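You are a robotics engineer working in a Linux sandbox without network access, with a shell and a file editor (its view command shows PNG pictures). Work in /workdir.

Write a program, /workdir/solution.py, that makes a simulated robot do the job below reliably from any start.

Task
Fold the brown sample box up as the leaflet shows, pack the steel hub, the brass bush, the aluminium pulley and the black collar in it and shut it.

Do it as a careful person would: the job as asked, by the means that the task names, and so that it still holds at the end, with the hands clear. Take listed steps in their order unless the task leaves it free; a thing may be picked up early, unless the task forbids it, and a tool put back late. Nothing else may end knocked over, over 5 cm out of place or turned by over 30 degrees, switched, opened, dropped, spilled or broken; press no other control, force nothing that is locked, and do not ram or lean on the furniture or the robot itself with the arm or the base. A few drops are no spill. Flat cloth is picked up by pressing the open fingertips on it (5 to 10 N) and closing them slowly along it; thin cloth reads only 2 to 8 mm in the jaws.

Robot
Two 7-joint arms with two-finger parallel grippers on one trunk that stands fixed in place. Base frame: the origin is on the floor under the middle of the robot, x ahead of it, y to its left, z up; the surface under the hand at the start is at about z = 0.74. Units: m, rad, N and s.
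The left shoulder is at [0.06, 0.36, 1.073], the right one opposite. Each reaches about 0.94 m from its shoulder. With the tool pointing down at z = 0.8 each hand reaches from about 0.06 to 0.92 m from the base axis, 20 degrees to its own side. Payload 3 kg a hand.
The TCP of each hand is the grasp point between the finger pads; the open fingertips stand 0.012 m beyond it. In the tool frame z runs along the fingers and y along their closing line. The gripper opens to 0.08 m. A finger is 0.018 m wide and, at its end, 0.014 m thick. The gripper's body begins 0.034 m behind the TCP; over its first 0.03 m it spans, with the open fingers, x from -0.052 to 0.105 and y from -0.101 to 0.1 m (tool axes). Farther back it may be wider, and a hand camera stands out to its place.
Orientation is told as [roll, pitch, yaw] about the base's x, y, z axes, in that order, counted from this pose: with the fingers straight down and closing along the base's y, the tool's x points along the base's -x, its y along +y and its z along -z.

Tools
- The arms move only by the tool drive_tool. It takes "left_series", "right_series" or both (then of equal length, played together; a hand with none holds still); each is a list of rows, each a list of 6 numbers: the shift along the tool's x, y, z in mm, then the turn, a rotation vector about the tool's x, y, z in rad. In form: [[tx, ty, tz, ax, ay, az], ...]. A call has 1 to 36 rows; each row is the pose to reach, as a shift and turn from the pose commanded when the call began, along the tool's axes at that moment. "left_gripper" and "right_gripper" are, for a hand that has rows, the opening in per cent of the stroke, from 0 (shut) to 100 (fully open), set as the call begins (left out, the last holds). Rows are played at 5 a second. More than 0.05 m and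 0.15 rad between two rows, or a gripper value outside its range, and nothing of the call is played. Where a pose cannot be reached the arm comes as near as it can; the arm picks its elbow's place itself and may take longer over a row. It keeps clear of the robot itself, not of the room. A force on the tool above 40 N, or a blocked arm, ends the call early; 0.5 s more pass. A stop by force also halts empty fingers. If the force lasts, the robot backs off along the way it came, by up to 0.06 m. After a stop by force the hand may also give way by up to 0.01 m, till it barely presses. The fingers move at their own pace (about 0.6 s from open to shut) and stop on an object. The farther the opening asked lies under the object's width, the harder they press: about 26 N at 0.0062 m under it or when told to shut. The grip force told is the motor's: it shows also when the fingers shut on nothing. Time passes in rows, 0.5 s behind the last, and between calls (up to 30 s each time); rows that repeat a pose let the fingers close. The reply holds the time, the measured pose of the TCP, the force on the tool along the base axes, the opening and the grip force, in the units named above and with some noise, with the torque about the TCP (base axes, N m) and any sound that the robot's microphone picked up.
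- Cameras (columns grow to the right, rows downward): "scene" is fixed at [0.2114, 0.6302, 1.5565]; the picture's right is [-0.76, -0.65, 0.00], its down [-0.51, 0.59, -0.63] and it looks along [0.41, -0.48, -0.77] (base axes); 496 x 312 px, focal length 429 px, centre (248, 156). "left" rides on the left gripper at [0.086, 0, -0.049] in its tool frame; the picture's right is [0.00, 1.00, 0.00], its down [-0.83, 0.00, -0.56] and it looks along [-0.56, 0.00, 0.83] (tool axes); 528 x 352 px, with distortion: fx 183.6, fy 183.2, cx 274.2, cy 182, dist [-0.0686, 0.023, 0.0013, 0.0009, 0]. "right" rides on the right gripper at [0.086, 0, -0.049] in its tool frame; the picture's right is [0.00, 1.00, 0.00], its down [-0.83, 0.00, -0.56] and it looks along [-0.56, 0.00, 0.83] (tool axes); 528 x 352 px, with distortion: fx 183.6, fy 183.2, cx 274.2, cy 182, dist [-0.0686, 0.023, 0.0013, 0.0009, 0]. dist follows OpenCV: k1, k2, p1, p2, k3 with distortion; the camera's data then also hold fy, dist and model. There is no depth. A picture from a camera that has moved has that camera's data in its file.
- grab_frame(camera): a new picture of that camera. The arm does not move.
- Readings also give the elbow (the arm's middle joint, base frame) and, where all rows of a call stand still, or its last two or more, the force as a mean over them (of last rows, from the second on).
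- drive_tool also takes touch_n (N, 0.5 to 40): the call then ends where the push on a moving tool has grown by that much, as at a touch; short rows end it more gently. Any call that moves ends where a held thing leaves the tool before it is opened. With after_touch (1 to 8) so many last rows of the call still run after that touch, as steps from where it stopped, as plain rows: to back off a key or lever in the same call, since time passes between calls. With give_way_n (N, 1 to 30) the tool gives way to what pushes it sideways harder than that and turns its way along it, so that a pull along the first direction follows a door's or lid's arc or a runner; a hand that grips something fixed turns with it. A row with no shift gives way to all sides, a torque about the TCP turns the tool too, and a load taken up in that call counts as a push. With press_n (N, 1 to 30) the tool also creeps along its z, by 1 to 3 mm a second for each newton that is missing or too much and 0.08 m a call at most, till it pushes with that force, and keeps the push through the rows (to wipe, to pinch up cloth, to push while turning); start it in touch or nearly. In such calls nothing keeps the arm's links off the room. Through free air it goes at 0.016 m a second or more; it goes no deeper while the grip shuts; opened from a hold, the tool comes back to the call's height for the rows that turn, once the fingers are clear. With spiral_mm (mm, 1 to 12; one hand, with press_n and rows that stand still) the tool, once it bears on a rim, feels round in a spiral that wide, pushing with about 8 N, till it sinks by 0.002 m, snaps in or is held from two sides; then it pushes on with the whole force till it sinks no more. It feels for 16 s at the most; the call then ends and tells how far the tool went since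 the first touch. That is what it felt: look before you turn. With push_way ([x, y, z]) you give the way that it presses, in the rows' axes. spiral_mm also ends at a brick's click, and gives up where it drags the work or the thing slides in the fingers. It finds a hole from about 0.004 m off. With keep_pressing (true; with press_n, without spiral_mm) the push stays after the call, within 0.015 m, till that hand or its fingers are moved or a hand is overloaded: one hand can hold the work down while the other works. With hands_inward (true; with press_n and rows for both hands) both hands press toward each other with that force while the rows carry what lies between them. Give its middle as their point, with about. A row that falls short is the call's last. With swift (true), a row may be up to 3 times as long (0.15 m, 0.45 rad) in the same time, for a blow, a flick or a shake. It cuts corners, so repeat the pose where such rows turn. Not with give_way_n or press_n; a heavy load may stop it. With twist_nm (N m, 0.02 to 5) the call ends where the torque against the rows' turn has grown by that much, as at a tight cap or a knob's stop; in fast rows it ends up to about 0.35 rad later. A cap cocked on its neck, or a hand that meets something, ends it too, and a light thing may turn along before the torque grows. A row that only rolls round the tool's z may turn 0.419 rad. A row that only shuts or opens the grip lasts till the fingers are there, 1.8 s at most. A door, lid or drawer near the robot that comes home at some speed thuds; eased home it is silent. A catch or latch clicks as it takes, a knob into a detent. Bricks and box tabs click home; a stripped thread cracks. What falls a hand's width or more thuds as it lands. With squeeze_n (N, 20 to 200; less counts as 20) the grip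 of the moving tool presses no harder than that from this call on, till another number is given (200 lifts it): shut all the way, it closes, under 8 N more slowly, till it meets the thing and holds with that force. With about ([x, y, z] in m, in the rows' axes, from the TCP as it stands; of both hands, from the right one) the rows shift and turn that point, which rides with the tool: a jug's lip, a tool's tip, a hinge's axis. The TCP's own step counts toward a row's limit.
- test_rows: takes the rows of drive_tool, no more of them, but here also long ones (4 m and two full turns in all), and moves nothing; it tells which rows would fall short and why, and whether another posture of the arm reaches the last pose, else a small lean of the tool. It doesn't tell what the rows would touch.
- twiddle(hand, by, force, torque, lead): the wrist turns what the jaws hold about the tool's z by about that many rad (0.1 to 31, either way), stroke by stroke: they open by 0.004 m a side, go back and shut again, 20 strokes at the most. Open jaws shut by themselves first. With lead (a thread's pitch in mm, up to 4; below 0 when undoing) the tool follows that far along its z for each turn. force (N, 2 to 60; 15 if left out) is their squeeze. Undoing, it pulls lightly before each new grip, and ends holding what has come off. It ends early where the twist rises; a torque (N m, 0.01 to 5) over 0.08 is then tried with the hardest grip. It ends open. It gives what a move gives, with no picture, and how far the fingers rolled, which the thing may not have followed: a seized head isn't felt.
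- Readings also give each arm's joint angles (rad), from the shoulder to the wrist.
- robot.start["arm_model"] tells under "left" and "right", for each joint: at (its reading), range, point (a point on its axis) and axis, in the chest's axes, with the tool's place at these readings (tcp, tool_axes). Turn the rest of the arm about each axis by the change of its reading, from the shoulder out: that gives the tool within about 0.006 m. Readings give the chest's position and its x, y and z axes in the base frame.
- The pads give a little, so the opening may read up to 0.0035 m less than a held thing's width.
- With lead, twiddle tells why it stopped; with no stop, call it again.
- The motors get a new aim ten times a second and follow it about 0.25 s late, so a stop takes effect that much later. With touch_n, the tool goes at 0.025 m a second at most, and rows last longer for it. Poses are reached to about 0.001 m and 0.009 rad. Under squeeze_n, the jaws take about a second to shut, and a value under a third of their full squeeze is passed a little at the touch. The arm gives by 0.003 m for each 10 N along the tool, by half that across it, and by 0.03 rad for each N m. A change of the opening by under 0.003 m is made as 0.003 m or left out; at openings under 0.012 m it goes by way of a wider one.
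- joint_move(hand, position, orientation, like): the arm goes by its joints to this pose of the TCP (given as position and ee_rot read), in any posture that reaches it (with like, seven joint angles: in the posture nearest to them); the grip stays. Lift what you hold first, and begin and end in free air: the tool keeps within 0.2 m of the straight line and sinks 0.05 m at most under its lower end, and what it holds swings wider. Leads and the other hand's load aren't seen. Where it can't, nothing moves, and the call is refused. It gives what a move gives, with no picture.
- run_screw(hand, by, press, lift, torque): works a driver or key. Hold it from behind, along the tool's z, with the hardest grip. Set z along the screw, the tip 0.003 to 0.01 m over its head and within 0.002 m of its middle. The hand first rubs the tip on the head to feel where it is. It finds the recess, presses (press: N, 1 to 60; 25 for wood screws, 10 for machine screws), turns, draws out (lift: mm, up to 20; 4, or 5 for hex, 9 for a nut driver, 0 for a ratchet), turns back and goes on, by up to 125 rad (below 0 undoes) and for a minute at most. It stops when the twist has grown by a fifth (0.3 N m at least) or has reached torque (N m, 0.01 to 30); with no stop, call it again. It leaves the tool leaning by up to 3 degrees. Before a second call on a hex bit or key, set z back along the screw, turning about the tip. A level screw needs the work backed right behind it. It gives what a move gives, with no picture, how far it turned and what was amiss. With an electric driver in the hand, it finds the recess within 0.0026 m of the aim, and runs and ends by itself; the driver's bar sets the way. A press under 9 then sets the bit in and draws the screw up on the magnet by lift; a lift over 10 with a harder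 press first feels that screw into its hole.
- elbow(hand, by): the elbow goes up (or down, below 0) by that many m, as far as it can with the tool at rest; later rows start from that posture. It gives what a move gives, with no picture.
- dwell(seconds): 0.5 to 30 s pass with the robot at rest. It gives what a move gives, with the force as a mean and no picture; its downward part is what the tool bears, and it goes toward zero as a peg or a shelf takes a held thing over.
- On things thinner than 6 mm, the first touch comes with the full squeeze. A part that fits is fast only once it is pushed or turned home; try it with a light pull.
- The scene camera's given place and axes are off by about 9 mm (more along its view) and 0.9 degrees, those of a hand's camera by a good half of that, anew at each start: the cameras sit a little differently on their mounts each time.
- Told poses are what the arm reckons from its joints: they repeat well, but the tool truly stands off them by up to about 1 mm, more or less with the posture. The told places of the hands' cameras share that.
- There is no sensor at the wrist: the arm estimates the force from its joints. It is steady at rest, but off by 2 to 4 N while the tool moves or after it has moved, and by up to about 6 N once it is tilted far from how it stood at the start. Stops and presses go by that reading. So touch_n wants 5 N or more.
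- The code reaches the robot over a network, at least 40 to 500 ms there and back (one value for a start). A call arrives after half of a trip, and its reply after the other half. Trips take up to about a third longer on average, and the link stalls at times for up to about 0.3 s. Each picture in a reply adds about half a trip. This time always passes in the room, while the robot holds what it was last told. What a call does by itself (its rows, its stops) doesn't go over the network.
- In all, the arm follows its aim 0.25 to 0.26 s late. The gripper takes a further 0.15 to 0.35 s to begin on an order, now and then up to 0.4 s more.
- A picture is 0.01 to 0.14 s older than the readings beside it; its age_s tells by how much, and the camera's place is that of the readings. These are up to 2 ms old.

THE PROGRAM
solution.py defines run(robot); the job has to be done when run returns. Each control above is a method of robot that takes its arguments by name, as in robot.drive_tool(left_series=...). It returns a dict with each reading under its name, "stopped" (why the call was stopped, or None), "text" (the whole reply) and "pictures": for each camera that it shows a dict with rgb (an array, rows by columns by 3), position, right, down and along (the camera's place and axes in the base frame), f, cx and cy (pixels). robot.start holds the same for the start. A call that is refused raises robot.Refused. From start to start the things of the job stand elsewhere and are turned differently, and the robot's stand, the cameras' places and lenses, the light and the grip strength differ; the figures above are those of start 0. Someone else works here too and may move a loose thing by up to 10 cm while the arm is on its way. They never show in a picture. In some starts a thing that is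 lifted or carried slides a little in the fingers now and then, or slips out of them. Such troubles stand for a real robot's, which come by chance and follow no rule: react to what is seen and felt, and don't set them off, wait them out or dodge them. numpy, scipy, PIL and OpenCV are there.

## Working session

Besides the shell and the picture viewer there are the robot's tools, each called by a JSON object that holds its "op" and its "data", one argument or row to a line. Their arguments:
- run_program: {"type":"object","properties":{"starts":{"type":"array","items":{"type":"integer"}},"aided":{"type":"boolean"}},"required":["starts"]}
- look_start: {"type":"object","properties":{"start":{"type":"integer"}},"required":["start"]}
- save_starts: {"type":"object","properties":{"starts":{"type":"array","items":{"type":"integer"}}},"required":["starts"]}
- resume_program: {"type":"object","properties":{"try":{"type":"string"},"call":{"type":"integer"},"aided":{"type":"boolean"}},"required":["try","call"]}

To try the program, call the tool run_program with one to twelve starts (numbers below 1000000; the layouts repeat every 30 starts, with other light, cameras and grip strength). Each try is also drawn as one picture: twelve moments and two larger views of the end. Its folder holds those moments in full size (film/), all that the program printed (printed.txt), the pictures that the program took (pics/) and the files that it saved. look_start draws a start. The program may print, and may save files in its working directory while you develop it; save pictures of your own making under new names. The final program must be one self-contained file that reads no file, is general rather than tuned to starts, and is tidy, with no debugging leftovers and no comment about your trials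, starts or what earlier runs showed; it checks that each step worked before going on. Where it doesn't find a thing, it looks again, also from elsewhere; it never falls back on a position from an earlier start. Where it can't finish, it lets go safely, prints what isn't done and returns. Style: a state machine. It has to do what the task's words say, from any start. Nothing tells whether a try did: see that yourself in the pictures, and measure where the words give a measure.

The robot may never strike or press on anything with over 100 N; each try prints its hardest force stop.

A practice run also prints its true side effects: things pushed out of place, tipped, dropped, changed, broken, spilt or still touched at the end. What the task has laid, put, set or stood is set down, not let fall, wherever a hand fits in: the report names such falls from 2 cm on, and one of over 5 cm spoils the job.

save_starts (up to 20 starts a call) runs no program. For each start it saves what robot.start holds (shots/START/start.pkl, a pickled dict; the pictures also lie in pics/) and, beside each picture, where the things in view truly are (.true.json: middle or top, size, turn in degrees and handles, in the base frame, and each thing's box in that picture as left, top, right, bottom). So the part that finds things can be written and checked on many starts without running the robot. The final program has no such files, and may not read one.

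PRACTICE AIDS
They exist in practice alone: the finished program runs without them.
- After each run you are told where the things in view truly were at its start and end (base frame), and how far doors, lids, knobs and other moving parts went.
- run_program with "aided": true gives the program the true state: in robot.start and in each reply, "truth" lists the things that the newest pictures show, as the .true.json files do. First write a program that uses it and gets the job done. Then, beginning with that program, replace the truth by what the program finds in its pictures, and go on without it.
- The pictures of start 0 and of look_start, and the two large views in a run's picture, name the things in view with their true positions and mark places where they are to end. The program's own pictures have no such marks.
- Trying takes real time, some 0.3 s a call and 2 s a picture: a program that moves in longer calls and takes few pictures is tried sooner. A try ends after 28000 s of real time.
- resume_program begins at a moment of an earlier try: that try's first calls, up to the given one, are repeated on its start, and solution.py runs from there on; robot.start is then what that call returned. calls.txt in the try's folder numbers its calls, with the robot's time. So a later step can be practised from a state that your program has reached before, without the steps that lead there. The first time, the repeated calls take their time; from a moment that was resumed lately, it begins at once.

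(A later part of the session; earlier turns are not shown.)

```bash
cd /workdir && cat src/h_job.py && cat dev.py && cat mk.sh
```

```text
# ---------------------------------------------------------------- the job

class Job:
    """A state machine. Each state is a method that checks its own work and gives the next state."""

    TRIES = 5
    SURVEY_PLACES = {'left': (410, 260, 450), 'right': (410, -200, 450)}
    STEPS = {
        'survey': 'finding the blank',
        'lay_blank': 'laying the blank ready',
        'fold_sides': 'folding the sides up',
        'fold_ears': 'turning the ears in',
        'fold_front': 'folding the front wall up',
        'lock_front': 'locking the inner wall',
        'fold_wings': 'folding the wings',
        'fold_flap': 'folding the flap',
        'fold_back': 'folding the back wall up',
        'pack': 'packing the parts',
        'shut': 'shutting the lid',
    }

    def __init__(self, robot):
        self.robot = robot
        self.arms = Arms(robot)
        self.folder = Folder(self.arms)
        self.cameras = {hand: Camera() for hand in HANDS}
        self.box = self.bench = None
        self.places = {}         # the pose of the box for each stage
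        self.packed = set()

    def run(self, state='survey'):
        setbacks = dict.fromkeys(self.STEPS, 0)
        while state:
            try:
                state = getattr(self, state)()
            except Setback as setback:
                print(f'Setback while {self.STEPS[state]}: {setback}')
                setbacks[state] += 1
                self.withdraw()
                if setbacks[state] >= self.TRIES:
                    undone = list(self.STEPS.values())[list(self.STEPS).index(state):]
                    print('Not done:', ', '.join(undone))
                    return
        print('The box is folded, packed and shut.')

    def withdraw(self):
        """Lets go and backs both hands out along their fingers, then up and apart."""
        arms = self.arms
        for hand in HANDS:
            if arms.width(hand) > 2:
                arms.play({hand: arms.aim[hand]}, jaws={hand: min(arms.width(hand) + 12, STROKE)}, rest=3)
        for hand in HANDS:
            if arms.aim[hand][2, 3] < 200:
                arms.play({hand: arms.aim[hand] @ frame(origin=(0, 0, -70))}, 8.0)
        arms.play({hand: frame(origin=(0, side * 70, 60)) @ arms.aim[hand]
                   for hand, side in zip(HANDS, (1, -1))}, 20.0)

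    # ---- looking

    @property
    def base(self):
        return box_frame(self.box)

    def view(self, hand):
        return View(self.cameras[hand], self.robot.grab_frame(camera=hand)['pictures'][hand])

    def views_from(self, poses):
        self.arms.fly(poses, jaws=dict.fromkeys(poses, STROKE))
        return [self.view(hand) for hand in poses]

    def views_from_above(self):
        self.arms.rise(160)
        self.arms.fly({hand: tool(TABLE, attitude(180), place) for hand, place in self.SURVEY_PLACES.items()},
                      jaws=dict.fromkeys(HANDS, STROKE))
        for hand in HANDS:
            self.arms.untwist(hand)
        return [self.view(hand) for hand in HANDS]

    def look_from_above(self, *creases):
        views = self.views_from_above()
        self.box, fit = locate(views, self.box, creases)
        if fit < 0.2:
            raise Setback('the box was not seen')
        return views

    def look(self, *creases):
        """Measures the box's pose and the named creases from before and behind it."""
        if self.arms.is_twisted():
            self.views_from_above()
        behind = (0, 260, 170) if self.box['back'] < 20 else (0, 340, 220)
        views = self.views_from({'left': tool(self.base, attitude(90), behind),
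                                 'right': tool(self.base, attitude(-90), (0, -120, 170))})
        self.box, fit = locate(views, self.box, creases)
        if fit < 0.5:
            self.look_from_above(*creases)

    def calibrate(self):
        """Finds how the cameras sit on the hands, from views of the flat blank from all round."""
        views = self.views_from_above()
        for hand in HANDS:
            home = self.arms.aim[hand]
            side = 1 if hand == 'left' else -1
            for azimuth, shift, height in ((180, (0, -110), 220), (180, (0, 110), 170), (180 - 90 * side, (0, 0), 200),
                                           (180 - 170 * side, (0, 0), 240)):
                place = carry(self.base, MIDDLE) + (shift[0], side * shift[1]) + 30 * unit(azimuth)
                place[1] = side * max(side * place[1], -90)
                while (self.bench.room(carry(flat(*place, azimuth), HAND_OUTLINE)).min() < 10
                       or np.linalg.norm(place - SHOULDER[hand]) > 700) and place[0] > 380:
                    place[0] -= 10
                views += self.views_from({hand: tool(TABLE, attitude(azimuth), (*place, height))})
            self.arms.fly({hand: home})
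        self.box, _ = locate(views[:2], self.box)
        self.box, fit = refine(views, self.box, POSE, list(self.cameras.values()), (10, 6, 3, 2))
        if fit < 0.6:
            raise Setback('the views of the blank do not agree')

    # ---- moving things about

    def take(self, place, others):
        """Picks up the part that lies near a place with the right hand; gives its name."""
        arms = self.arms
        for _ in range(5):
            azimuth = grasp_azimuth(place, others, self.box, self.bench)
            found = fit_part(*self.views_from({'right': tool(TABLE, attitude(azimuth), (*place, 90))}), place, 36)
            if found is None:
                raise Setback('the part is not where it was seen')
            (name, place), moved = found, np.linalg.norm(found[1] - place)
            if moved < 8 and self.grasp(name, lambda height: tool(TABLE, attitude(azimuth), (*place, height))):
                return name
        raise Setback(f'the {name} could not be gripped')

    def grasp(self, name, pose_at):
        """Closes the right hand on a part and lifts it a little; if that fails, leaves it and gives False."""
        arms, diameter = self.arms, 2 * PARTS[name][0]
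        arms.move({'right': pose_at(60)}, jaws={'right': diameter + 18})
        arms.move({'right': pose_at(11)}, WARY)
        if arms.force('right')[2] < 10:
            arms.move({'right': pose_at(self.folder.level['right'] + 3.5)}, SLOW)
            arms.grip('right', 0, squeeze_n=40)
            if abs(arms.width('right') + 1.5 - diameter) < 3:
                arms.move({'right': pose_at(16)}, 3.0)
                return True
            arms.grip('right', diameter + 18)
        arms.move({'right': pose_at(60)}, WARY)
        return False

    def put(self, name, pose_at, floor):
        """Sets the held part down on a floor of that height."""
        arms, height = self.arms, floor + self.folder.level['right'] + 3
        arms.move({'right': pose_at(height + 12)}, WARY)
        arms.move({'right': pose_at(height)}, 0.8)
        arms.grip('right', 2 * PARTS[name][0] + 5)
        arms.move({'right': pose_at(height + 25)}, WARY)
        arms.rise(110, ['right'])

    def clear_table(self, frames):
        """Parks the parts that lie where the box will be dragged or worked on."""
        busy = distance_to(covered([carry(flat(*pose), stage.zone) for stage, pose in self.places.items()]
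                                   + [carry(pose, footprint(self.box)) for pose in frames[1:]]))
        for _ in range(4):
            parts = spot_parts(self.look_from_above(), self.box, self.bench)
            in_the_way = [number for number, place in enumerate(parts) if look_up(busy, place) < 28]
            if not in_the_way:
                return
            for number in sorted(in_the_way, key=lambda number: parts[number][1]):
                others = parts[:number] + parts[number + 1:]
                goal = parking_place(self.bench, busy, others, parts[number])
                name = self.take(parts[number], others)
                rotation = attitude(grasp_azimuth(goal, others, self.box, self.bench))
                height = 35 if self.box['front'] < 20 else 70
                self.arms.rise(height + 12, ['right'], BRISK)
                self.arms.fly({'right': tool(TABLE, rotation, (*goal, height))})
                self.put(name, lambda z: tool(TABLE, rotation, (*goal, z)), 0.0)
                parts[number] = goal
        raise Setback('a part keeps lying in the way')

    def drag(self, frames):
        hand, point, azimuth, frames = choose_drag(self.box, frames, self.bench)

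        def on_card(pose, height):
            return tool(pose, attitude(azimuth), (*point, height))

        self.arms.fly({hand: on_card(frames[0], 110)}, jaws={hand: STROKE})
        self.arms.move({hand: on_card(frames[0], 55)}, BRISK)
        height = self.arms.press(hand, lambda z: on_card(frames[0], z), CARD + self.folder.level[hand], 19)
        self.arms.play({hand: [on_card(pose, height) for pose in frames]}, 2.5, 1.5)
        self.arms.rise(60, [hand], WARY)
        reached = self.arms.aim[hand] @ np.linalg.inv(on_card(TABLE, 48))
        self.box.update(x=reached[0, 3], y=reached[1, 3], yaw=bearing(reached[:, 0]))

    def is_laid(self, stage, shift, turn):
        distance, angle = apart(self.base @ flat(*stage.centre), flat(*self.places[stage]) @ flat(*stage.centre))
        return distance < shift and angle < turn

    def lay(self, stage):
        """Drags the box to its place for a stage."""
        for _ in range(10):
            if self.is_laid(stage, 10, 3):
                return
            self.clear_table(route(self.box, self.places[stage], self.bench))
            self.drag(route(self.box, self.places[stage], self.bench))
            self.look_from_above()
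        raise Setback('the box would not slide to its place')

    def get_ready(self, stage, *creases):
        """Looks at the box, and brings it back if it has left its place."""
        self.look(*creases)
        if not self.is_laid(stage, 25, 7):
            self.lay(stage)
            self.look(*creases)

    def pair(self, name, offset, y):
        """For each hand the frame of its crease of a pair, with x across the panel."""
        return {hand: self.base @ flat(sign * offset, y, 90 - 90 * sign) for hand, sign in zip(HANDS, (-1, 1))}

    def require(self, creases, least, most=180):
        for name in creases:
            if not least <= self.box[name] <= most:
                raise Setback(f'the {name} stands at {self.box[name]:.0f} degrees')

    # ---- the states

    def survey(self):
        views = self.views_from_above()
        self.box = find_blank(views)
        self.bench = Bench(views, self.box)
        self.calibrate()
        self.bench = Bench(views, self.box)
        self.places = {stage: stage.best_place(self.bench) for stage in (TRAY_STAGE, LID_STAGE)}
        return 'lay_blank'

    def lay_blank(self):
        self.look_from_above()
        self.lay(TRAY_STAGE)
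        self.calibrate()
        return 'fold_sides'

    def fold_sides(self):
        sides = ('left side', 'right side')
        self.get_ready(TRAY_STAGE, *sides)
        for hand, sign in zip(HANDS, (-1, 1)):
            if self.box[f'{hand} side'] < 12:
                edge = self.base @ flat(sign * HALF_X, 0, 90 - 90 * sign)
                self.folder.lift_panel(hand, edge, SIDE, self.base, (-sign * 40, sign * 30), sign * 90, 19)
                self.look(*sides)
        self.require(sides, 12)
        self.folder.crease(self.pair('side', HALF_X, 0), SIDE, min(self.box[name] for name in sides), 148, 70)
        self.look(*sides)
        self.require(sides, 72, 100)
        return 'fold_ears'

    def fold_ears(self):
        for end, word in ((-1, 'front'), (1, 'back')):
            names = [f'{hand} {word} ear' for hand in HANDS]
            self.get_ready(TRAY_STAGE, *names)
            ears = [(sign, self.box[f'{hand} side']) for hand, sign in (('right', 1), ('left', -1))
                    if self.box[f'{hand} {word} ear'] < 70]
            if ears:
                self.folder.turn_ears(self.base, end, ears, 142)
                self.look(*names)
                self.require(names, 70)
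        return 'fold_front'

    def fold_front(self):
        self.get_ready(TRAY_STAGE, 'front', 'top', 'inner')
        if self.box['front'] < 30:
            self.folder.square_sides(self.pair('side', HALF_X, 0))
            self.folder.raise_front(self.base)
        return 'lock_front'

    def lock_front(self):
        self.get_ready(TRAY_STAGE, 'front', 'top', 'inner')
        if self.box['front'] < 30:
            raise Setback('the front wall did not rise')
        self.folder.roll_front(self.base, self.box)
        self.folder.press_front(self.base)
        self.box.update({'front': 90, 'top': 85, 'inner': 95, 'left side': 89, 'right side': 89,
                         'left front ear': 90, 'right front ear': 90})
        self.look('front')
        self.require(['front'], 84)
        return 'fold_wings'

    def fold_wings(self):
        wings = ('left wing', 'right wing')
        self.get_ready(LID_STAGE, *wings)
        for hand, sign in zip(HANDS, (-1, 1)):
            if self.box[f'{hand} wing'] < 12:
                edge = self.pair('wing', WING_X, 207)[hand]
                self.folder.lift_panel(hand, edge, WING, self.base, (-sign * 42, 212), sign * 90, 19)
                self.look(*wings)
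        self.require(wings, 12)
        self.folder.crease(self.pair('wing', WING_X, 207), WING, min(self.box[name] for name in wings), 153, 32)
        self.look(*wings)
        self.require(wings, 85, 110)
        return 'fold_flap'

    def fold_flap(self):
        self.get_ready(LID_STAGE, 'flap')
        if self.box['flap'] < 12:
            self.folder.lift_panel('left', self.base @ flat(0, FLAP_Y, 90), FLAP, self.base, (0, 170), -90, 0)
            self.look('flap')
            self.require(['flap'], 12)
        self.arms.fly({'right': self.folder.holder(self.base, (0, 170), -90, 0, 100),
                       'left': tool(self.base, attitude(90), (0, FLAP_Y + 65, 100))})
        self.folder.hold_down('right', self.base, (0, 170), -90)
        self.folder.crease({'left': self.base @ flat(0, FLAP_Y, 90)}, FLAP, self.box['flap'], 97, 56)
        self.arms.rise(100, step=BRISK)
        self.look('flap')
        self.require(['flap'], 45, 75)
        return 'fold_back'

    def fold_back(self):
        self.get_ready(LID_STAGE, 'back')
        if self.box['back'] < 25:
            self.folder.raise_back(self.base)
            self.box['back'] = 43
            self.look('back', 'lid')
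            self.require(['back'], 25)
        return 'pack'

    def pack(self):
        while len(self.packed) < len(PARTS):
            parts = spot_parts(self.look_from_above(), self.box, self.bench)
            if not parts:
                raise Setback('a part was not found')
            self.look()
            self.arms.fly({'left': tool(TABLE, attitude(180), self.SURVEY_PLACES['left'])})
            while parts:
                name = self.take(parts.pop(), parts)

                def in_box(height):
                    return tool(self.base, attitude(-90), (*PARTS[name][4], height))

                self.arms.rise(80, ['right'], BRISK)
                self.arms.fly({'right': in_box(68)})
                self.put(name, in_box, CARD)
                self.packed.add(name)
        return 'shut'

    def shut(self):
        self.look('back', 'lid')
        self.folder.shut_lid(self.base, self.box)
        self.box.update(back=88, lid=90, flap=88)
        self.look('lid')
        self.require(['lid'], 80)
        self.folder.level_lid(self.base)
        self.look('lid')
        self.require(['lid'], 85)
        return None


def run(robot):
    Job(robot).run()


# ================================================================ dev
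import pickle, os, sys, time, traceback
np.set_printoptions(precision=1, suppress=True, linewidth=220)
TN={'left side':'left side','right side':'right side','left front ear':'left front ear','right front ear':'right front ear','left back ear':'left back ear','right back ear':'right back ear','front wall':'front','wall top':'top','inner wall':'inner','back wall':'back','lid':'lid','left lid wing':'left wing','right lid wing':'right wing','lid flap':'flap'}
SN=dict(zip(TN.values(),'Ls Rs Lf Rf Lb Rb F Top In B Lid Lw Rw Fl'.split()))
PIV={'left side':(-86.5,0),'right side':(86.5,0),'back':(0,76.6),'front':(0,-76.6)}
class Spy:
    def __init__(s,robot):
        s.r=robot; s.start=robot.start; s.Refused=robot.Refused; s.n=0; s.true=new_box(0,0,0); s.parts={}; s.pics=[]; s.clock=0; s.trace=[]; s.eat(robot.start)
    def eat(s,r):
        s.clock=r.get('clock',s.clock)
        th={t['name'].replace('brown sample box','').strip():t for t in r.get('truth',[])}
        for k,t in th.items():
            if k in TN: s.true[TN[k]]=t['now']
            if k in PARTS:
                p=np.array(t['centre'])*1000-TABLE_TOP
                if k in s.parts and np.linalg.norm(p-s.parts[k])>4: s.log(f"   {k} -> {p}")
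                s.parts[k]=p
        if '' in th:
            A=[(0,0)]; B=[th['']['centre'][:2]]
            for k,t in th.items():
                if k in TN and TN[k] in PIV and 'pivot' in t: A.append(PIV[TN[k]]); B.append(t['pivot'][:2])
            if abs(s.true['back'])<1 and abs(s.true['lid'])<1:
                for k,p in (('lid',(0,124.7)),('lid flap',(0,267.7))):
                    if k in th and 'pivot' in th[k]: A.append(p); B.append(th[k]['pivot'][:2])
            A=np.array(A,float); B=np.array(B)*1000; a=(A-A.mean(0))@[1,1j]; c=(B-B.mean(0))@[1,1j]
            y=np.degrees(np.angle((a.conj()*c).sum()+3000*np.exp(1j*np.radians(th['']['yaw'])))); o=B.mean(0)-carry(flat(0,0,y),A.mean(0))
            s.true.update(x=o[0],y=o[1],yaw=y)
        return r
    def call(s,name,kw):
        r=s.eat(getattr(s.r,name)(**kw)); s.n+=1
        if name=='grab_frame': s.pics.append((kw['camera'],r['pictures'][kw['camera']]))
        else:
            fr=[f for f in traceback.extract_stack() if f.name not in('call','drive_tool','dwell','play','move','<module>')][-2:]
            o=f"{s.n} t{s.clock:.0f} {'/'.join(f.name+':'+str(f.lineno) for f in fr)}"
            inv=np.linalg.inv(box_frame(s.true))
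            for h in HANDS:
                P=inv@frame(Rotation.from_euler('xyz',r[h+'_ee_rot']).as_matrix()@DOWN,1000*np.array(r[h+'_position'])-TABLE_TOP)
                if h+'_series' in kw: o+=f" {h[0].upper()}({','.join(f'{v:.1f}' for v in carry(P,TIP))})F({','.join(f'{v:.0f}' for v in inv[:3,:3]@r[h+'_contact_force'])})w{1000*r[h+'_width']:.0f}"
            ex=[l for l in r['text'].splitlines() if ('heard' in l or ':' not in l[:45]) and 'joints allow' not in l]
            if any('short by' in l for l in ex) or name=='joint_move': ex=[l[-90:] for l in ex]+[str(np.round(r[h+'_joint angles'],1)) for h in HANDS]
            s.log(o+' | '+s.angles(True)+' '+' '.join(ex)[:200]+(' STOP '+r['stopped'][:110] if r['stopped'] else ''))
        return r
    last={}
    def angles(s,changed=False):
        ks=[k for k in SN if (abs(s.true[k]-s.last.get(k,0))>0.8 if changed else abs(s.true[k])>1.5)]
        if changed: s.last.update({k:s.true[k] for k in ks})
        return ' '.join(f"{SN[k]}{s.true[k]:.0f}" for k in ks)
    def log(s,t):
        with open('trace.txt','a') as f: f.write(t+'\n')
    def drive_tool(s,**kw): return s.call('drive_tool',kw)
    def dwell(s,**kw): return s.call('dwell',kw)
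    def grab_frame(s,**kw): return s.call('grab_frame',kw)
    def __getattr__(s,name): return lambda **kw: s.call(name,kw)
def say(t):
    SPY.log(f'# [{SPY.n}] '+t)
    if t[:2] in('==','en'): print(f'[{SPY.n}] {t}')
_locate=locate; REC=[]
def locate(views,box,creases=()):
    t=time.time(); out,fit=_locate(views,box,creases); T=SPY.true
    REC.append(dict(kind='locate',n=SPY.n,pics=[v.raw for v in views],cams={h:(c.balance,c.mount) for h,c in JOB.cameras.items()},prior=dict(box),creases=creases,true=dict(T),parts=dict(SPY.parts)))
    if AIDED:
        e=np.linalg.inv(box_frame(T))@box_frame(out)
        say(f"look err({e[0,3]:.1f},{e[1,3]:.1f},{bearing(e[:,0]):.1f}) fit{fit:.2f} "+' '.join(f"{SN[k]}{T[k]:.0f}{out[k]-T[k]:+.0f}" for k in creases))
        if TRUE_ANGLES:
            out={**out,**{k:T[k] for k in CREASES}}
            if apart(e,TABLE)[0]>2.5 or fit<.5: out,fit=refine(views,{**out,**{k:T[k] for k in POSE}},POSE); fit=max(fit,.6)
    else: say(f"look ({out['x']:.0f},{out['y']:.0f},{out['yaw']:.1f}) fit{fit:.2f} "+' '.join(f"{SN[k]}{out[k]:.0f}" for k in creases))
    return out,fit
_fit_part=fit_part
def fit_part(view,place,span,floor=0.0):
    out=_fit_part(view,place,span,floor)
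    REC.append(dict(kind='part',n=SPY.n,pics=[view.raw],cams={h:(c.balance,c.mount) for h,c in JOB.cameras.items()},place=place,span=span,floor=floor,true=dict(SPY.true),parts=dict(SPY.parts)))
    say(f"part {out and out[0]} {out and (out[1]-SPY.parts.get(out[0],np.zeros(3))[:2])}"); return out
_spot=spot_parts
def spot_parts(views,box,bench):
    out=_spot(views,box,bench)
    say('spots '+' '.join(f"{min(np.linalg.norm(p-q[:2]) for q in SPY.parts.values()):.0f}" if SPY.parts else str(p) for p in out)); return out
class DevJob(Job):
    def view(self,hand):
        v=Job.view(self,hand); v.raw=SPY.pics.pop(); return v
    def calibrate(self):
        n=len(REC); vs=[]; old=self.view
        self.view=lambda h: (vs.append(old(h)),vs[-1])[1]
        try: Job.calibrate(self)
        finally: del self.view; REC.append(dict(kind='calib',n=SPY.n,pics=[v.raw for v in vs],true=dict(SPY.true),prior=dict(self.box),parts=dict(SPY.parts)))
        e=np.linalg.inv(box_frame(SPY.true))@self.base
        say(f"calib err({e[0,3]:.1f},{e[1,3]:.1f},{bearing(e[:,0]):.2f}) {[c.mount for c in self.cameras.values()]}".replace('array',''))
def wrap(name):
    def f(self):
        st=dict(box=self.box,bench=self.bench and vars(self.bench),places=list(self.places.values()),cams={h:(c.balance,c.mount) for h,c in self.cameras.items()},level=self.folder.level,state=name,true=SPY.true,parts=SPY.parts,aim=self.arms.aim,extra={k:v for k,v in vars(self).items() if k not in('robot','arms','folder','cameras','box','bench','places')})
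        pickle.dump(st,open(f'state_{SPY.n}.pkl','wb')); say(f"== {name} {SPY.angles()}"+(f" {np.array(st['places'])[:,:2].tolist()}" if name=='lay_blank' else ''))
        if name==STOP: return None
        return getattr(Job,name)(self)
    return f
for k in Job.STEPS: setattr(DevJob,k,wrap(k))
import builtins
def print(*a,_p=builtins.print):
    _p(*a)
    if str(a[0])[:3] in('Set','Not'): SPY.log('!! '+' '.join(map(str,a)))
def run(robot):
    global SPY,JOB,AIDED
    AIDED='truth' in robot.start; SPY=Spy(robot); JOB=DevJob(SPY); state='survey'
    if RESUME:
        st=pickle.load(open(f'/workdir/runs/{RESUME[0]}/state_{RESUME[1]}.pkl','rb')); SPY.n=RESUME[1]; AIDED=True
        JOB.box=st['box']; JOB.bench=Bench.__new__(Bench); vars(JOB.bench).update(st['bench']); JOB.places=dict(zip((TRAY_STAGE,LID_STAGE),st['places'])); vars(JOB).update(st['extra'])
        for h,(b,m) in st['cams'].items(): JOB.cameras[h].balance=b; JOB.cameras[h].mount=m
        JOB.folder.level=st['level']; state=st['state']; SPY.true=st['true']; SPY.parts=st['parts']; JOB.arms.aim=st['aim']
    if TRIES: Job.TRIES=TRIES
    try: JOB.run(state)
    finally:
        say('end '+SPY.angles()+f" clicks{JOB.arms.clicks} "+' '.join(str(carry(np.linalg.inv(box_frame(SPY.true)),p)) for p in SPY.parts.values())); pickle.dump(REC,open('rec.pkl','wb'))
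#!/bin/bash
# ./mk.sh final | ./mk.sh dev 'OPT=..;OPT=..'
cd /workdir; cat src/[a-z]_*.py > solution.py
if [ "$1" = dev ]; then cat dev.py >> solution.py; echo "TRUE_ANGLES=False;STOP=None;RESUME=None;TRIES=0;$2" >> solution.py; fi
python3 -c "exec(open('solution.py').read())"
```

```bash
cd /workdir && grep -n "" runs/087_start4/trace.txt | sed -n '170,290p' | cut -c1-260
```

```text
170:169 t361 feel_edge:869/slide:857 R(145.0,1.8,1.6)F(10,-1,-0)w33 |  
171:170 t362 feel_edge:869/slide:857 R(145.0,2.0,1.5)F(13,-1,-0)w33 |  
172:171 t371 lift_panel:906/lift_edge:895 R(143.1,0.3,4.3)F(11,-3,-2)w33 | Rs11 
173:172 t379 lift_panel:906/lift_edge:895 R(142.5,0.8,4.1)F(9,0,-3)w32 | Rs15 
174:173 t384 lift_panel:906/lift_edge:896 R(125.2,0.7,31.0)F(2,-3,-3)w33 | Rs55 
175:174 t386 lift_panel:906/lift_edge:897 R(157.5,2.8,45.5)F(1,-2,-1)w32 | Rs25 
176:175 t389 lift_panel:907/rise:666 L(-40.2,23.0,87.8)F(-1,0,1)w56 R(157.2,2.4,88.3)F(1,-2,-2)w32 |  
177:176 t393 views_from:1193/fly:632 L(-1.4,261.4,169.7)F(-2,0,0)w80 R(2.4,-118.8,169.6)F(0,-1,0)w80 |  
178:# [178] look err(0.3,0.1,-0.1) fit0.91 Ls21-2 Rs25-1
179:179 t399 crease:925/fly:632 L(-150.4,0.4,79.4)F(-2,1,-1)w69 R(151.9,0.3,80.1)F(-1,-2,-0)w70 |  
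180:180 t403 fold_sides:1372/crease:927 L(-143.7,0.2,7.7)F(-1,1,1)w69 R(144.9,0.6,8.0)F(-0,1,-2)w70 |  
181:181 t412 fold_sides:1372/crease:928 L(-127.3,0.4,27.8)F(-6,0,-1)w70 R(120.5,0.3,29.8)F(4,-1,-0)w70 | Ls49 Rs61 
182:182 t414 fold_sides:1372/crease:928 L(-123.2,0.5,30.7)F(-4,0,-1)w70 R(115.1,0.2,32.6)F(4,-1,-1)w70 | Ls55 Rs68 
183:183 t419 fold_sides:1372/crease:929 L(-96.7,0.5,22.7)F(-4,1,-1)w70 R(96.8,0.2,31.2)F(3,-3,-2)w70 | Ls77 Rs71 B-2  STOP stopped in row 22 (left hand): the force on the tool passed its limit at 40 N (the readings are from after the
184:!! Setback while folding the sides up: stopped in row 22 (left hand): the force on the tool passed its limit at 40 N (the readings are from after the stop); the commanded pose is now the measured one
185:184 t421 run:1164/withdraw:1176 L(-96.7,0.5,22.8)F(-4,1,-1)w79 |  
186:185 t423 run:1164/withdraw:1176 R(96.8,0.3,31.0)F(2,-2,-0)w80 |  
187:186 t426 run:1164/withdraw:1179 L(-97.0,0.7,89.6)F(-1,1,0)w80 | Ls54 Rs52 
188:187 t429 run:1164/withdraw:1179 R(121.4,0.7,97.8)F(-1,-1,-0)w80 | Ls47 Rs45 
189:188 t431 run:1164/withdraw:1180 L(-156.8,56.0,149.7)F(1,2,0)w80 R(159.6,-22.3,156.7)F(-2,-2,-2)w80 | Ls41 Rs39 Top1 B0 Lw1 
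190:# [188] == fold_sides Ls41 Rs39
191:189 t437 views_from_above:1198/fly:632 L(-192.3,139.6,450.6)F(-2,1,0)w80 R(77.5,-232.6,450.4)F(1,-2,0)w80 |  
192:190 t440 untwist:648/<lambda>:1534 |  [ 0.2 -0.6  0.1  2.3  0.1  1.4  0.2] [-2.   0.7  2.6  2.3 -0.3  1.5  0.8]
193:191 t445 untwist:648/<lambda>:1534 |  [ 0.2 -0.6  0.1  2.3  0.1  1.4  0.2] [ 0.2 -0.6  0.2  2.3  0.1  1.4  0.3]
194:194 t451 views_from:1193/fly:632 L(-44.8,274.5,169.7)F(-2,1,1)w80 R(17.8,-100.7,169.5)F(-0,-1,-2)w80 | In1 
195:# [196] look err(0.1,0.1,0.1) fit0.86 Ls41+2 Rs39-0
196:197 t457 views_from_above:1198/fly:632 L(-192.8,139.9,450.5)F(-1,2,1)w80 R(78.3,-232.4,450.0)F(0,-0,-3)w80 |  
197:# [199] look err(0.5,0.2,0.3) fit0.98 
198:# [199] spots 2 4 2 3
199:200 t463 drag:1308/fly:632 L(-1.2,205.4,109.8)F(-4,1,-0)w80 |  
200:201 t465 lay:1326/drag:1309 L(-1.2,205.2,55.0)F(-1,-0,2)w80 |  
201:202 t468 drag:1310/press:670 L(-0.9,205.1,8.1)F(-3,1,3)w80 |  
202:203 t471 drag:1310/press:672 L(-0.7,205.5,3.4)F(-4,1,7)w79 |  
203:204 t472 drag:1310/press:678 L(-0.6,205.4,3.3)F(-7,0,14)w79 |  
204:205 t474 drag:1310/press:678 L(-0.6,205.4,3.3)F(-9,-1,19)w79 |  
205:206 t478 lay:1326/drag:1311 L(-3.5,206.5,3.3)F(5,-2,14)w79 |  
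206:207 t481 drag:1312/rise:666 L(-4.6,207.2,47.6)F(-0,0,-0)w80 |  
207:208 t483 views_from_above:1197/rise:666 L(-5.0,207.7,147.8)F(-2,1,-0)w80 |  
208:209 t488 views_from_above:1198/fly:632 L(-165.2,154.1,449.9)F(-1,1,0)w80 R(43.7,-255.9,450.0)F(-1,-2,-0)w80 |  
209:# [211] look err(0.7,-0.5,-0.0) fit0.97 
210:212 t494 views_from:1193/fly:632 L(-1.0,260.1,169.9)F(-3,2,0)w80 R(0.6,-120.3,169.8)F(-1,-2,-1)w80 |  
211:# [214] look err(0.4,0.6,-0.0) fit0.89 Ls41+3 Rs39-1
212:215 t499 crease:925/fly:632 L(-145.4,0.5,80.4)F(-3,2,-0)w70 R(145.3,-0.2,79.5)F(-0,-2,-2)w70 |  
213:216 t503 fold_sides:1372/crease:927 L(-137.5,0.7,21.1)F(-3,1,0)w70 R(137.5,0.8,20.1)F(2,-2,1)w70 |  
214:217 t509 fold_sides:1372/crease:928 L(-117.3,0.4,32.2)F(-5,-1,0)w70 R(119.5,1.0,32.0)F(1,-2,2)w70 | Ls64 Rs62 
215:218 t515 fold_sides:1372/crease:929 L(-96.6,0.4,20.0)F(-4,2,0)w70 R(96.8,0.3,30.6)F(3,-3,0)w70 | Ls78 Rs70 B-2  STOP stopped in row 24 (left hand): the force on the tool passed its limit at 42 N (the readings are from after the
216:!! Setback while folding the sides up: stopped in row 24 (left hand): the force on the tool passed its limit at 42 N (the readings are from after the stop); the commanded pose is now the measured one
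217:219 t517 run:1164/withdraw:1176 L(-96.8,0.5,19.8)F(-5,1,1)w79 |  
218:220 t519 run:1164/withdraw:1176 R(96.6,0.0,30.7)F(4,-3,-0)w80 |  
219:221 t522 run:1164/withdraw:1179 L(-98.3,-0.1,86.7)F(-3,0,-0)w80 | Ls54 Rs55 
220:222 t525 run:1164/withdraw:1179 R(114.4,0.6,98.0)F(-0,-1,-2)w80 | Ls48 Rs47 
221:223 t527 run:1164/withdraw:1180 L(-158.9,51.5,146.3)F(-1,1,-1)w80 R(158.5,-26.7,157.6)F(-1,-2,-1)w80 | Ls42 Rs41 Lf-1 Top0 B0 
222:!! Not done: folding the sides up, turning the ears in, folding the front wall up, locking the inner wall, folding the wings, folding the flap, folding the back wall up, packing the parts, shutting the lid
223:# [223] end Ls42 Rs41 clicks0 [225.6  25.5  10. ] [208. -92.  10.] [ 191.5 -168.9   10. ] [  25.5 -302.7    8. ]
```

```bash
cd /workdir && for s in 1 13 17; do echo "=== $s"; grep -n -B3 -A1 -E "STOP|short" runs/087_start$s/trace.txt | grep -v "^--" | cut -c1-250 | tail -n 32; done; ls runs/087_start4 runs/087_start4/film; grep -n "crease" runs/081_start*/trace.txt | cut -c1-200 | head -20
```

```text
=== 1
=== 13
51-   steel hub -> [ 574. -121.   41.]
52-54 t89 clear_table:1296/rise:666 R(64.7,-273.5,35.4)F(-0,2,-2)w46 |  
53-   steel hub -> [ 602. -160.   10.]
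54:55 t90 clear_table:1297/fly:632 R(102.1,-320.1,34.9)F(1,2,-0)w11 |   STOP stopped in row 3 (right hand): the held thing left the tool; the commanded pose is now the measured one
55-!! Setback while laying the blank ready: stopped in row 3 (right hand): the held thing left the tool; the commanded pose is now the measured one
122-126 t230 hold_down:839/press:672 R(40.2,-20.6,5.5)F(-2,0,4)w56 |  
123-127 t233 hold_down:839/press:678 R(40.2,-20.6,5.2)F(-5,-2,14)w56 |  
124-128 t234 hold_down:839/press:678 R(40.2,-20.6,5.1)F(-6,-4,22)w56 |  
125:129 t235 feel_edge:862/fly:632 L(-160.6,1.6,44.3)F(1,-1,1)w32 |  e arm can: row 1 (row 1: the arm would meet the other arm; short by 0.017 m and 0.105 rad) [ 0.4  0.2  0.3  2.7 -0.3  0.2  0.5] [-1.8 -0.8  2.5  2.   1.5  0.5 -1.6]
126:130 t236 feel_edge:862/fly:632 L(-160.6,1.6,44.3)F(1,-1,1)w32 |  e arm can: row 1 (row 1: the arm would meet the other arm; short by 0.017 m and 0.105 rad) [ 0.4  0.2  0.3  2.7 -0.3  0.2  0.5] [-1.8 -0.8  2.5  2.   1.5  0.5 -1.6]
127:131 t237 feel_edge:862/fly:632 L(-160.6,1.6,44.3)F(1,-1,1)w32 |  e arm can: row 1 (row 1: the arm would meet the other arm; short by 0.017 m and 0.105 rad) [ 0.4  0.2  0.3  2.7 -0.3  0.2  0.5] [-1.8 -0.8  2.5  2.   1.5  0.5 -1.6]
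128:132 t238 feel_edge:862/fly:632 L(-160.6,1.6,44.3)F(1,-1,1)w32 |  e arm can: row 1 (row 1: the arm would meet the other arm; short by 0.017 m and 0.105 rad) [ 0.4  0.2  0.3  2.7 -0.3  0.2  0.5] [-1.8 -0.8  2.5  2.   1.5  0.5 -1.6]
129-!! Setback while folding the sides up: the left hand could not get to its place
130-133 t240 run:1164/withdraw:1176 L(-161.0,1.6,44.5)F(1,-1,1)w44 |  
131-134 t242 run:1164/withdraw:1176 R(40.1,-21.0,5.4)F(-3,-1,5)w68 |  
132:135 t243 run:1164/withdraw:1179 L(-160.7,1.4,47.7)F(1,-0,-1)w44 |  the arm can: row 1 (row 1: the arm would meet the other arm; short by 0.004 m and 0.0 rad) [ 0.3  0.2  0.3  2.7 -0.3  0.2  0.5] [-1.8 -0.8  2.5  2.   1.5  0.5 -1.6]
133-136 t246 run:1164/withdraw:1179 R(40.5,-43.3,63.8)F(-3,2,0)w68 |  
188-195 t392 fold_sides:1372/crease:927 L(-143.1,0.5,8.3)F(1,-2,-1)w70 R(142.6,2.6,8.7)F(-0,1,0)w70 |  
189-196 t399 fold_sides:1372/crease:928 L(-125.9,0.6,28.4)F(-5,-0,-1)w70 R(120.0,2.6,29.9)F(5,1,1)w70 | Ls53 Rs62 
190-197 t401 fold_sides:1372/crease:928 L(-121.8,0.9,31.9)F(-5,-0,-1)w70 R(113.3,2.3,33.0)F(3,2,0)w70 | Ls59 Rs70 
191:198 t406 fold_sides:1372/crease:929 L(-97.3,1.2,20.3)F(-1,-1,-0)w70 R(97.4,1.6,32.9)F(2,1,1)w70 | Ls78 B-2  STOP stopped in row 23 (left hand): the force on the tool passed its limit at 45 N (the readings are from after the
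192-!! Setback while folding the sides up: stopped in row 23 (left hand): the force on the tool passed its limit at 45 N (the readings are from after the stop); the commanded pose is now the measured one
=== 17
46-50 t82 take:1253/grasp:1261 R(-35.0,-383.7,11.9)F(-1,0,2)w66 |  
47-51 t84 take:1253/grasp:1263 R(-35.0,-384.1,4.8)F(-0,1,2)w66 |  
48-52 t86 grasp:1264/grip:659 R(-35.2,-384.0,4.8)F(-1,1,2)w47 |  
49:53 t88 take:1253/grasp:1266 R(-34.7,-383.3,16.3)F(1,1,1)w36 |   STOP stopped in row 4 (right hand): the held thing left the tool; the commanded pose is now the measured one
50-!! Setback while laying the blank ready: stopped in row 4 (right hand): the held thing left the tool; the commanded pose is now the measured one
217-219 t453 fold_sides:1372/crease:927 L(-145.2,1.0,7.0)F(-1,0,0)w70 R(145.5,0.9,7.7)F(-0,2,2)w70 |  
218-220 t461 fold_sides:1372/crease:928 L(-127.5,0.6,27.8)F(-6,-2,-0)w70 R(122.1,1.4,30.0)F(4,1,1)w70 | Ls49 Rs59 
219-221 t463 fold_sides:1372/crease:928 L(-122.3,0.6,30.8)F(-5,-2,-0)w70 R(116.4,1.6,33.0)F(5,1,0)w70 | Ls56 Rs66 
220:222 t470 fold_sides:1372/crease:929 L(-69.7,-0.5,23.9)F(-5,-1,5)w70 R(96.9,0.4,22.1)F(4,3,0)w70 | Ls143 Lf-15 Lb-15 F2 B1  STOP stopped in row 31 (left hand): the force on the tool passed its limit at 40 N (the readings are from after the
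221-!! Setback while folding the sides up: stopped in row 31 (left hand): the force on the tool passed its limit at 40 N (the readings are from after the stop); the commanded pose is now the measured one
runs/087_start4:
calls.txt
film
film.png
pics
printed.txt
rec.pkl
solution.py
state_0.pkl
state_127.pkl
state_188.pkl
state_24.pkl
trace.txt

runs/087_start4/film:
00_0s.png
01_28s.png
02_54s.png
03_81s.png
04_108s.png
05_136s.png
06_184s.png
07_228s.png
08_285s.png
09_359s.png
10_445s.png
11_527s.png
runs/081_start1/trace.txt:191:192 t439 crease:907/fly:631 L(-149.9,-0.5,80.9)F(0,1,1)w70 R(150.0,0.4,79.4)F(-2,1,-0)w70 |  
runs/081_start1/trace.txt:192:193 t444 fold_sides:1341/crease:909 L(-143.9,-0.6,9.3)F(1,2,-1)w70 R(143.8,0.6,9.3)F(1,2,-1)w70 |  
runs/081_start1/trace.txt:193:194 t452 fold_sides:1341/crease:910 L(-125.0,-0.2,29.1)F(-5,1,1)w70 R(122.5,-0.0,29.7)F(5,1,-1)w70 | Ls53 Rs57 
runs/081_start1/trace.txt:194:195 t454 fold_sides:1341/crease:910 L(-119.9,0.0,32.4)F(-5,0,2)w70 R(117.7,-0.9,32.7)F(3,0,1)w70 | Ls61 Rs64 
runs/081_start1/trace.txt:195:196 t461 fold_sides:1341/crease:911 L(-70.2,-0.2,20.4)F(-11,2,13)w69 R(69.6,0.7,21.9)F(8,-1,12)w70 | Ls141 Rs140 Lf-7 Rf-6 Lb-7 Rb-6 
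runs/081_start1/trace.txt:196:197 t472 crease:912/wait:569 | Ls146 Rs144 Lf-22 Rf-18 Lb-22 Rb-19 
runs/081_start1/trace.txt:197:198 t479 fold_sides:1341/crease:913 L(-139.6,0.9,90.3)F(-1,-0,0)w70 R(138.1,0.4,90.5)F(-1,1,-2)w70 | Ls87 Rs86 Lf-9 Rf-7 Lb-10 Rb-7 
runs/081_start6/trace.txt:232:242 t506 crease:907/fly:631 L(-150.3,0.5,80.2)F(-1,1,0)w70 R(148.8,1.0,79.7)F(2,0,1)w70 |  
runs/081_start6/trace.txt:233:243 t510 fold_sides:1341/crease:909 L(-144.2,0.6,6.5)F(-3,-2,-1)w70 R(143.7,1.4,7.7)F(1,-0,0)w70 |  
runs/081_start6/trace.txt:234:244 t518 fold_sides:1341/crease:910 L(-125.1,0.8,28.4)F(-4,-1,-0)w70 R(120.6,1.5,29.5)F(6,0,1)w70 | Ls53 Rs60 
runs/081_start6/trace.txt:235:245 t520 fold_sides:1341/crease:910 L(-121.5,1.1,31.2)F(-4,-0,-1)w70 R(114.9,1.7,32.3)F(6,-1,-1)w70 | Ls59 Rs68 
runs/081_start6/trace.txt:236:246 t527 fold_sides:1341/crease:911 L(-70.0,1.7,19.6)F(-17,2,11)w70 R(69.7,1.1,21.9)F(11,0,12)w70 | Ls141 Rs140 Lf-8 Rf-6 Lb-8 Rb-6 
runs/081_start6/trace.txt:237:247 t538 crease:912/wait:569 | Ls147 Rs145 Lf-25 Rf-21 Lb-25 Rb-21 
runs/081_start6/trace.txt:238:248 t544 fold_sides:1341/crease:913 L(-139.0,0.5,89.4)F(0,0,-2)w70 R(138.1,1.0,89.9)F(0,-1,0)w70 | Ls87 Rs86 Lf-11 Rf-8 Lb-11 Rb-8 
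```

```bash
cd /workdir && grep -n -A3 "crease" runs/087_start1/trace.txt | cut -c1-220 | head -50; grep -n -A6 "crease:929" runs/087_start17/trace.txt | cut -c1-220; cat src/b_box.py | head -50; diff <(sed -n '/def crease/,/def square_sides\|def turn_ears/p' runs/081_start1/solution.py) <(sed -n '/def crease/,/def square_sides/p' src/g_folds.py)
```

```text
180:180 t412 crease:925/fly:632 L(-151.4,0.0,79.7)F(1,1,-0)w70 R(149.7,1.0,80.8)F(0,-0,-0)w70 |  
181:181 t417 fold_sides:1372/crease:927 L(-145.5,-0.5,6.8)F(0,1,1)w70 R(145.0,1.0,8.5)F(-1,1,-2)w70 |  
182:182 t425 fold_sides:1372/crease:928 L(-128.1,-0.6,27.7)F(-5,-1,0)w70 R(120.3,1.4,30.3)F(6,1,-1)w70 | Ls48 Rs61 
183:183 t427 fold_sides:1372/crease:928 L(-126.1,-0.7,31.2)F(-4,1,0)w70 R(112.5,1.3,33.5)F(4,1,-1)w70 | Ls51 Rs72 
184:184 t434 fold_sides:1372/crease:929 L(-96.2,1.2,10.3)F(-29,-0,-2)w70 R(64.6,2.8,23.3)F(28,1,6)w70 | Ls71 Rs146 Rf-20 Rb-20 
185:185 t445 crease:930/wait:570 | Ls69 Rs158 Rf-65 Rb-64 
186:186 t452 fold_sides:1372/crease:931 L(-206.5,11.3,89.3)F(0,0,0)w70 R(71.5,3.5,90.8)F(-0,1,-2)w70 | Ls37 Rs94 Rf-36 Rb-35 
187-187 t456 views_from:1193/fly:632 L(-59.7,266.7,169.2)F(-0,-0,0)w80 R(-70.4,-112.0,170.6)F(1,2,-1)w80 |  
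188-# [189] look err(-0.6,0.5,0.0) fit0.76 Ls37+0 Rs94+2
189-!! Setback while folding the sides up: the left side stands at 37 degrees
--
232:235 t556 crease:925/fly:632 L(-146.4,-0.2,79.8)F(1,-1,0)w70 R(143.9,0.1,78.9)F(-1,1,-0)w70 |  
233:236 t560 fold_sides:1372/crease:927 L(-138.4,-0.4,18.7)F(-0,1,0)w70 R(136.4,-0.1,18.4)F(0,1,-0)w70 |  
234:237 t566 fold_sides:1372/crease:928 L(-132.3,-0.5,32.1)F(-1,-0,-0)w70 R(101.2,-1.3,31.2)F(1,0,-1)w70 | Ls36 
235:238 t574 fold_sides:1372/crease:929 L(-33.9,-3.3,15.1)F(-0,2,2)w70 R(96.6,0.2,14.8)F(1,3,-1)w70 |  
236:239 t584 crease:930/wait:570 |  
237:240 t591 fold_sides:1372/crease:931 L(-107.2,-5.4,89.6)F(1,1,-0)w70 R(170.3,2.4,89.0)F(-2,2,-3)w70 |  
238-241 t595 views_from:1193/fly:632 L(25.1,259.2,169.7)F(1,1,-0)w80 R(34.6,-120.9,169.4)F(0,1,-2)w80 |  
239-# [243] look err(-0.1,0.3,0.0) fit0.73 Ls36+1 Rs94+2
240-!! Setback while folding the sides up: the left side stands at 36 degrees
220:222 t470 fold_sides:1372/crease:929 L(-69.7,-0.5,23.9)F(-5,-1,5)w70 R(96.9,0.4,22.1)F(4,3,0)w70 | Ls143 Lf-15 Lb-15 F2 B1  STOP stopped in row 31 (left hand): the force on the tool passed its limit at 40 N (the readi
221-!! Setback while folding the sides up: stopped in row 31 (left hand): the force on the tool passed its limit at 40 N (the readings are from after the stop); the commanded pose is now the measured one
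222-223 t471 run:1164/withdraw:1176 L(-69.8,0.8,23.9)F(-5,-0,6)w80 |  
223-224 t473 run:1164/withdraw:1176 R(96.7,0.9,22.4)F(2,1,1)w80 |  
224-225 t476 run:1164/withdraw:1179 L(-54.7,-1.2,88.1)F(-1,0,1)w80 | Ls82 Rs39 Lf-6 Lb-6 F1 B-0 
225-226 t478 run:1164/withdraw:1179 R(155.1,2.1,88.0)F(-1,2,0)w80 |  
226-227 t480 run:1164/withdraw:1180 L(-86.0,60.7,147.5)F(-0,-1,-0)w80 R(186.9,-61.0,147.3)F(-1,2,1)w80 | Lw1 
--
252:255 t547 fold_sides:1372/crease:929 L(-99.1,0.1,14.8)F(-1,-1,0)w70 R(31.5,-2.5,14.8)F(-0,2,2)w70 | Ls82 Rs35 
253-256 t557 crease:930/wait:570 |  
254-257 t564 fold_sides:1372/crease:931 L(-172.7,1.6,89.5)F(-0,-1,0)w70 R(105.4,-3.9,89.7)F(-1,2,1)w70 |  
255-258 t568 views_from:1193/fly:632 L(-28.4,259.1,170.5)F(-1,-1,-1)w80 R(-36.8,-121.3,170.2)F(-1,2,1)w80 |  
256-# [260] look err(0.8,0.3,0.2) fit0.86 Ls82+1 Rs35+1
257-!! Setback while folding the sides up: the right side stands at 35 degrees
258-261 t570 run:1164/withdraw:1176 L(-28.3,258.9,170.6)F(-1,-1,-0)w80 |  
# ---------------------------------------------------------------- the box

CARD = 3.0                       # thickness; the creases lie half way through it
HALF_X, HALF_Y = 86.5, 76.6      # the creases round the base
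WALL, WALL_TOP, INNER = 48.1, 6.7, 47.7
SIDE, WING, FLAP, LID = 48.5, 38.8, 38.8, 143.0
EAR_Y, WING_X = 73.2, 82.2
LID_Y = HALF_Y + WALL
FLAP_Y = LID_Y + LID
INNER_Y = LID_Y + WALL_TOP


def mirrored(half):
    """A whole outline from its right half."""
    return half + [(-x, y) for x, y in reversed(half)]


def panel_table():
    """name: (parent, a point of the crease, bearing from it across the panel, outline when flat)"""
    panels = {
        'base': (None, (0, 0), 0, mirrored([(HALF_X, -HALF_Y), (HALF_X, HALF_Y)])),
        'front': ('base', (0, -HALF_Y), -90, mirrored([(86.5, -LID_Y), (86.5, -HALF_Y)])),
        'top': ('front', (0, -LID_Y), -90, mirrored([(83.7, -INNER_Y), (84, -LID_Y)])),
        'inner': ('top', (0, -INNER_Y), -90, mirrored([(81.3, -177.7), (83.7, -INNER_Y)])),
        'back': ('base', (0, HALF_Y), 90, mirrored([(86.5, HALF_Y), (86.5, LID_Y)])),
        'lid': ('back', (0, LID_Y), 90, mirrored([(WING_X, LID_Y), (WING_X, FLAP_Y)])),
        'flap': ('lid', (0, FLAP_Y), 90, mirrored([(77.5, FLAP_Y), (65.5, 306.8)])),
    }
    paired = {
        'side': ('base', (HALF_X, 0), 0, [(HALF_X, -EAR_Y), (134.7, -EAR_Y), (134.7, EAR_Y), (HALF_X, EAR_Y)]),
        'front ear': ('side', (0, -EAR_Y), -90, [(90, -133), (122.5, -133), (132.7, -113.5), (132.7, -EAR_Y), (90, -EAR_Y)]),
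        'back ear': ('side', (0, EAR_Y), 90, [(90, EAR_Y), (132.7, EAR_Y), (132.7, 109), (122.5, 129.2), (90, 129.2)]),
        'wing': ('lid', (WING_X, 0), 0, [(WING_X, 130.5), (93, 134), (104, 144), (114, 158), (121.7, 173),
                                         (121.7, 244.5), (WING_X, 261)]),
    }
    for hand, sign in zip(HANDS, (-1, 1)):
        for name, (parent, (x, y), across, outline) in paired.items():
            panels[f'{hand} {name}'] = (f'{hand} {parent}' if parent in paired else parent, (sign * x, y),
                                        across if sign > 0 else 180 - across,
                                        [(sign * u, v) for u, v in outline[::sign]])
    return panels


PANELS = panel_table()
POSE = ('x', 'y', 'yaw')
CREASES = tuple(PANELS)[1:]


def new_box(x, y, yaw):
    """A box is a dict of its pose and of the angle of each crease, 0 when flat."""
13c13
<                     1.5 + radius * sin(angle) - 1.5 * cos(angle) - over / 30, min(over / 2, 20))
---
>                     1.5 + radius * sin(angle) - 1.5 * cos(angle) - over / 30, min(12 + over / 2, 20))
25c25
<     def turn_ears(self, base, end, ears, top):
---
>     def square_sides(self, edges):
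```

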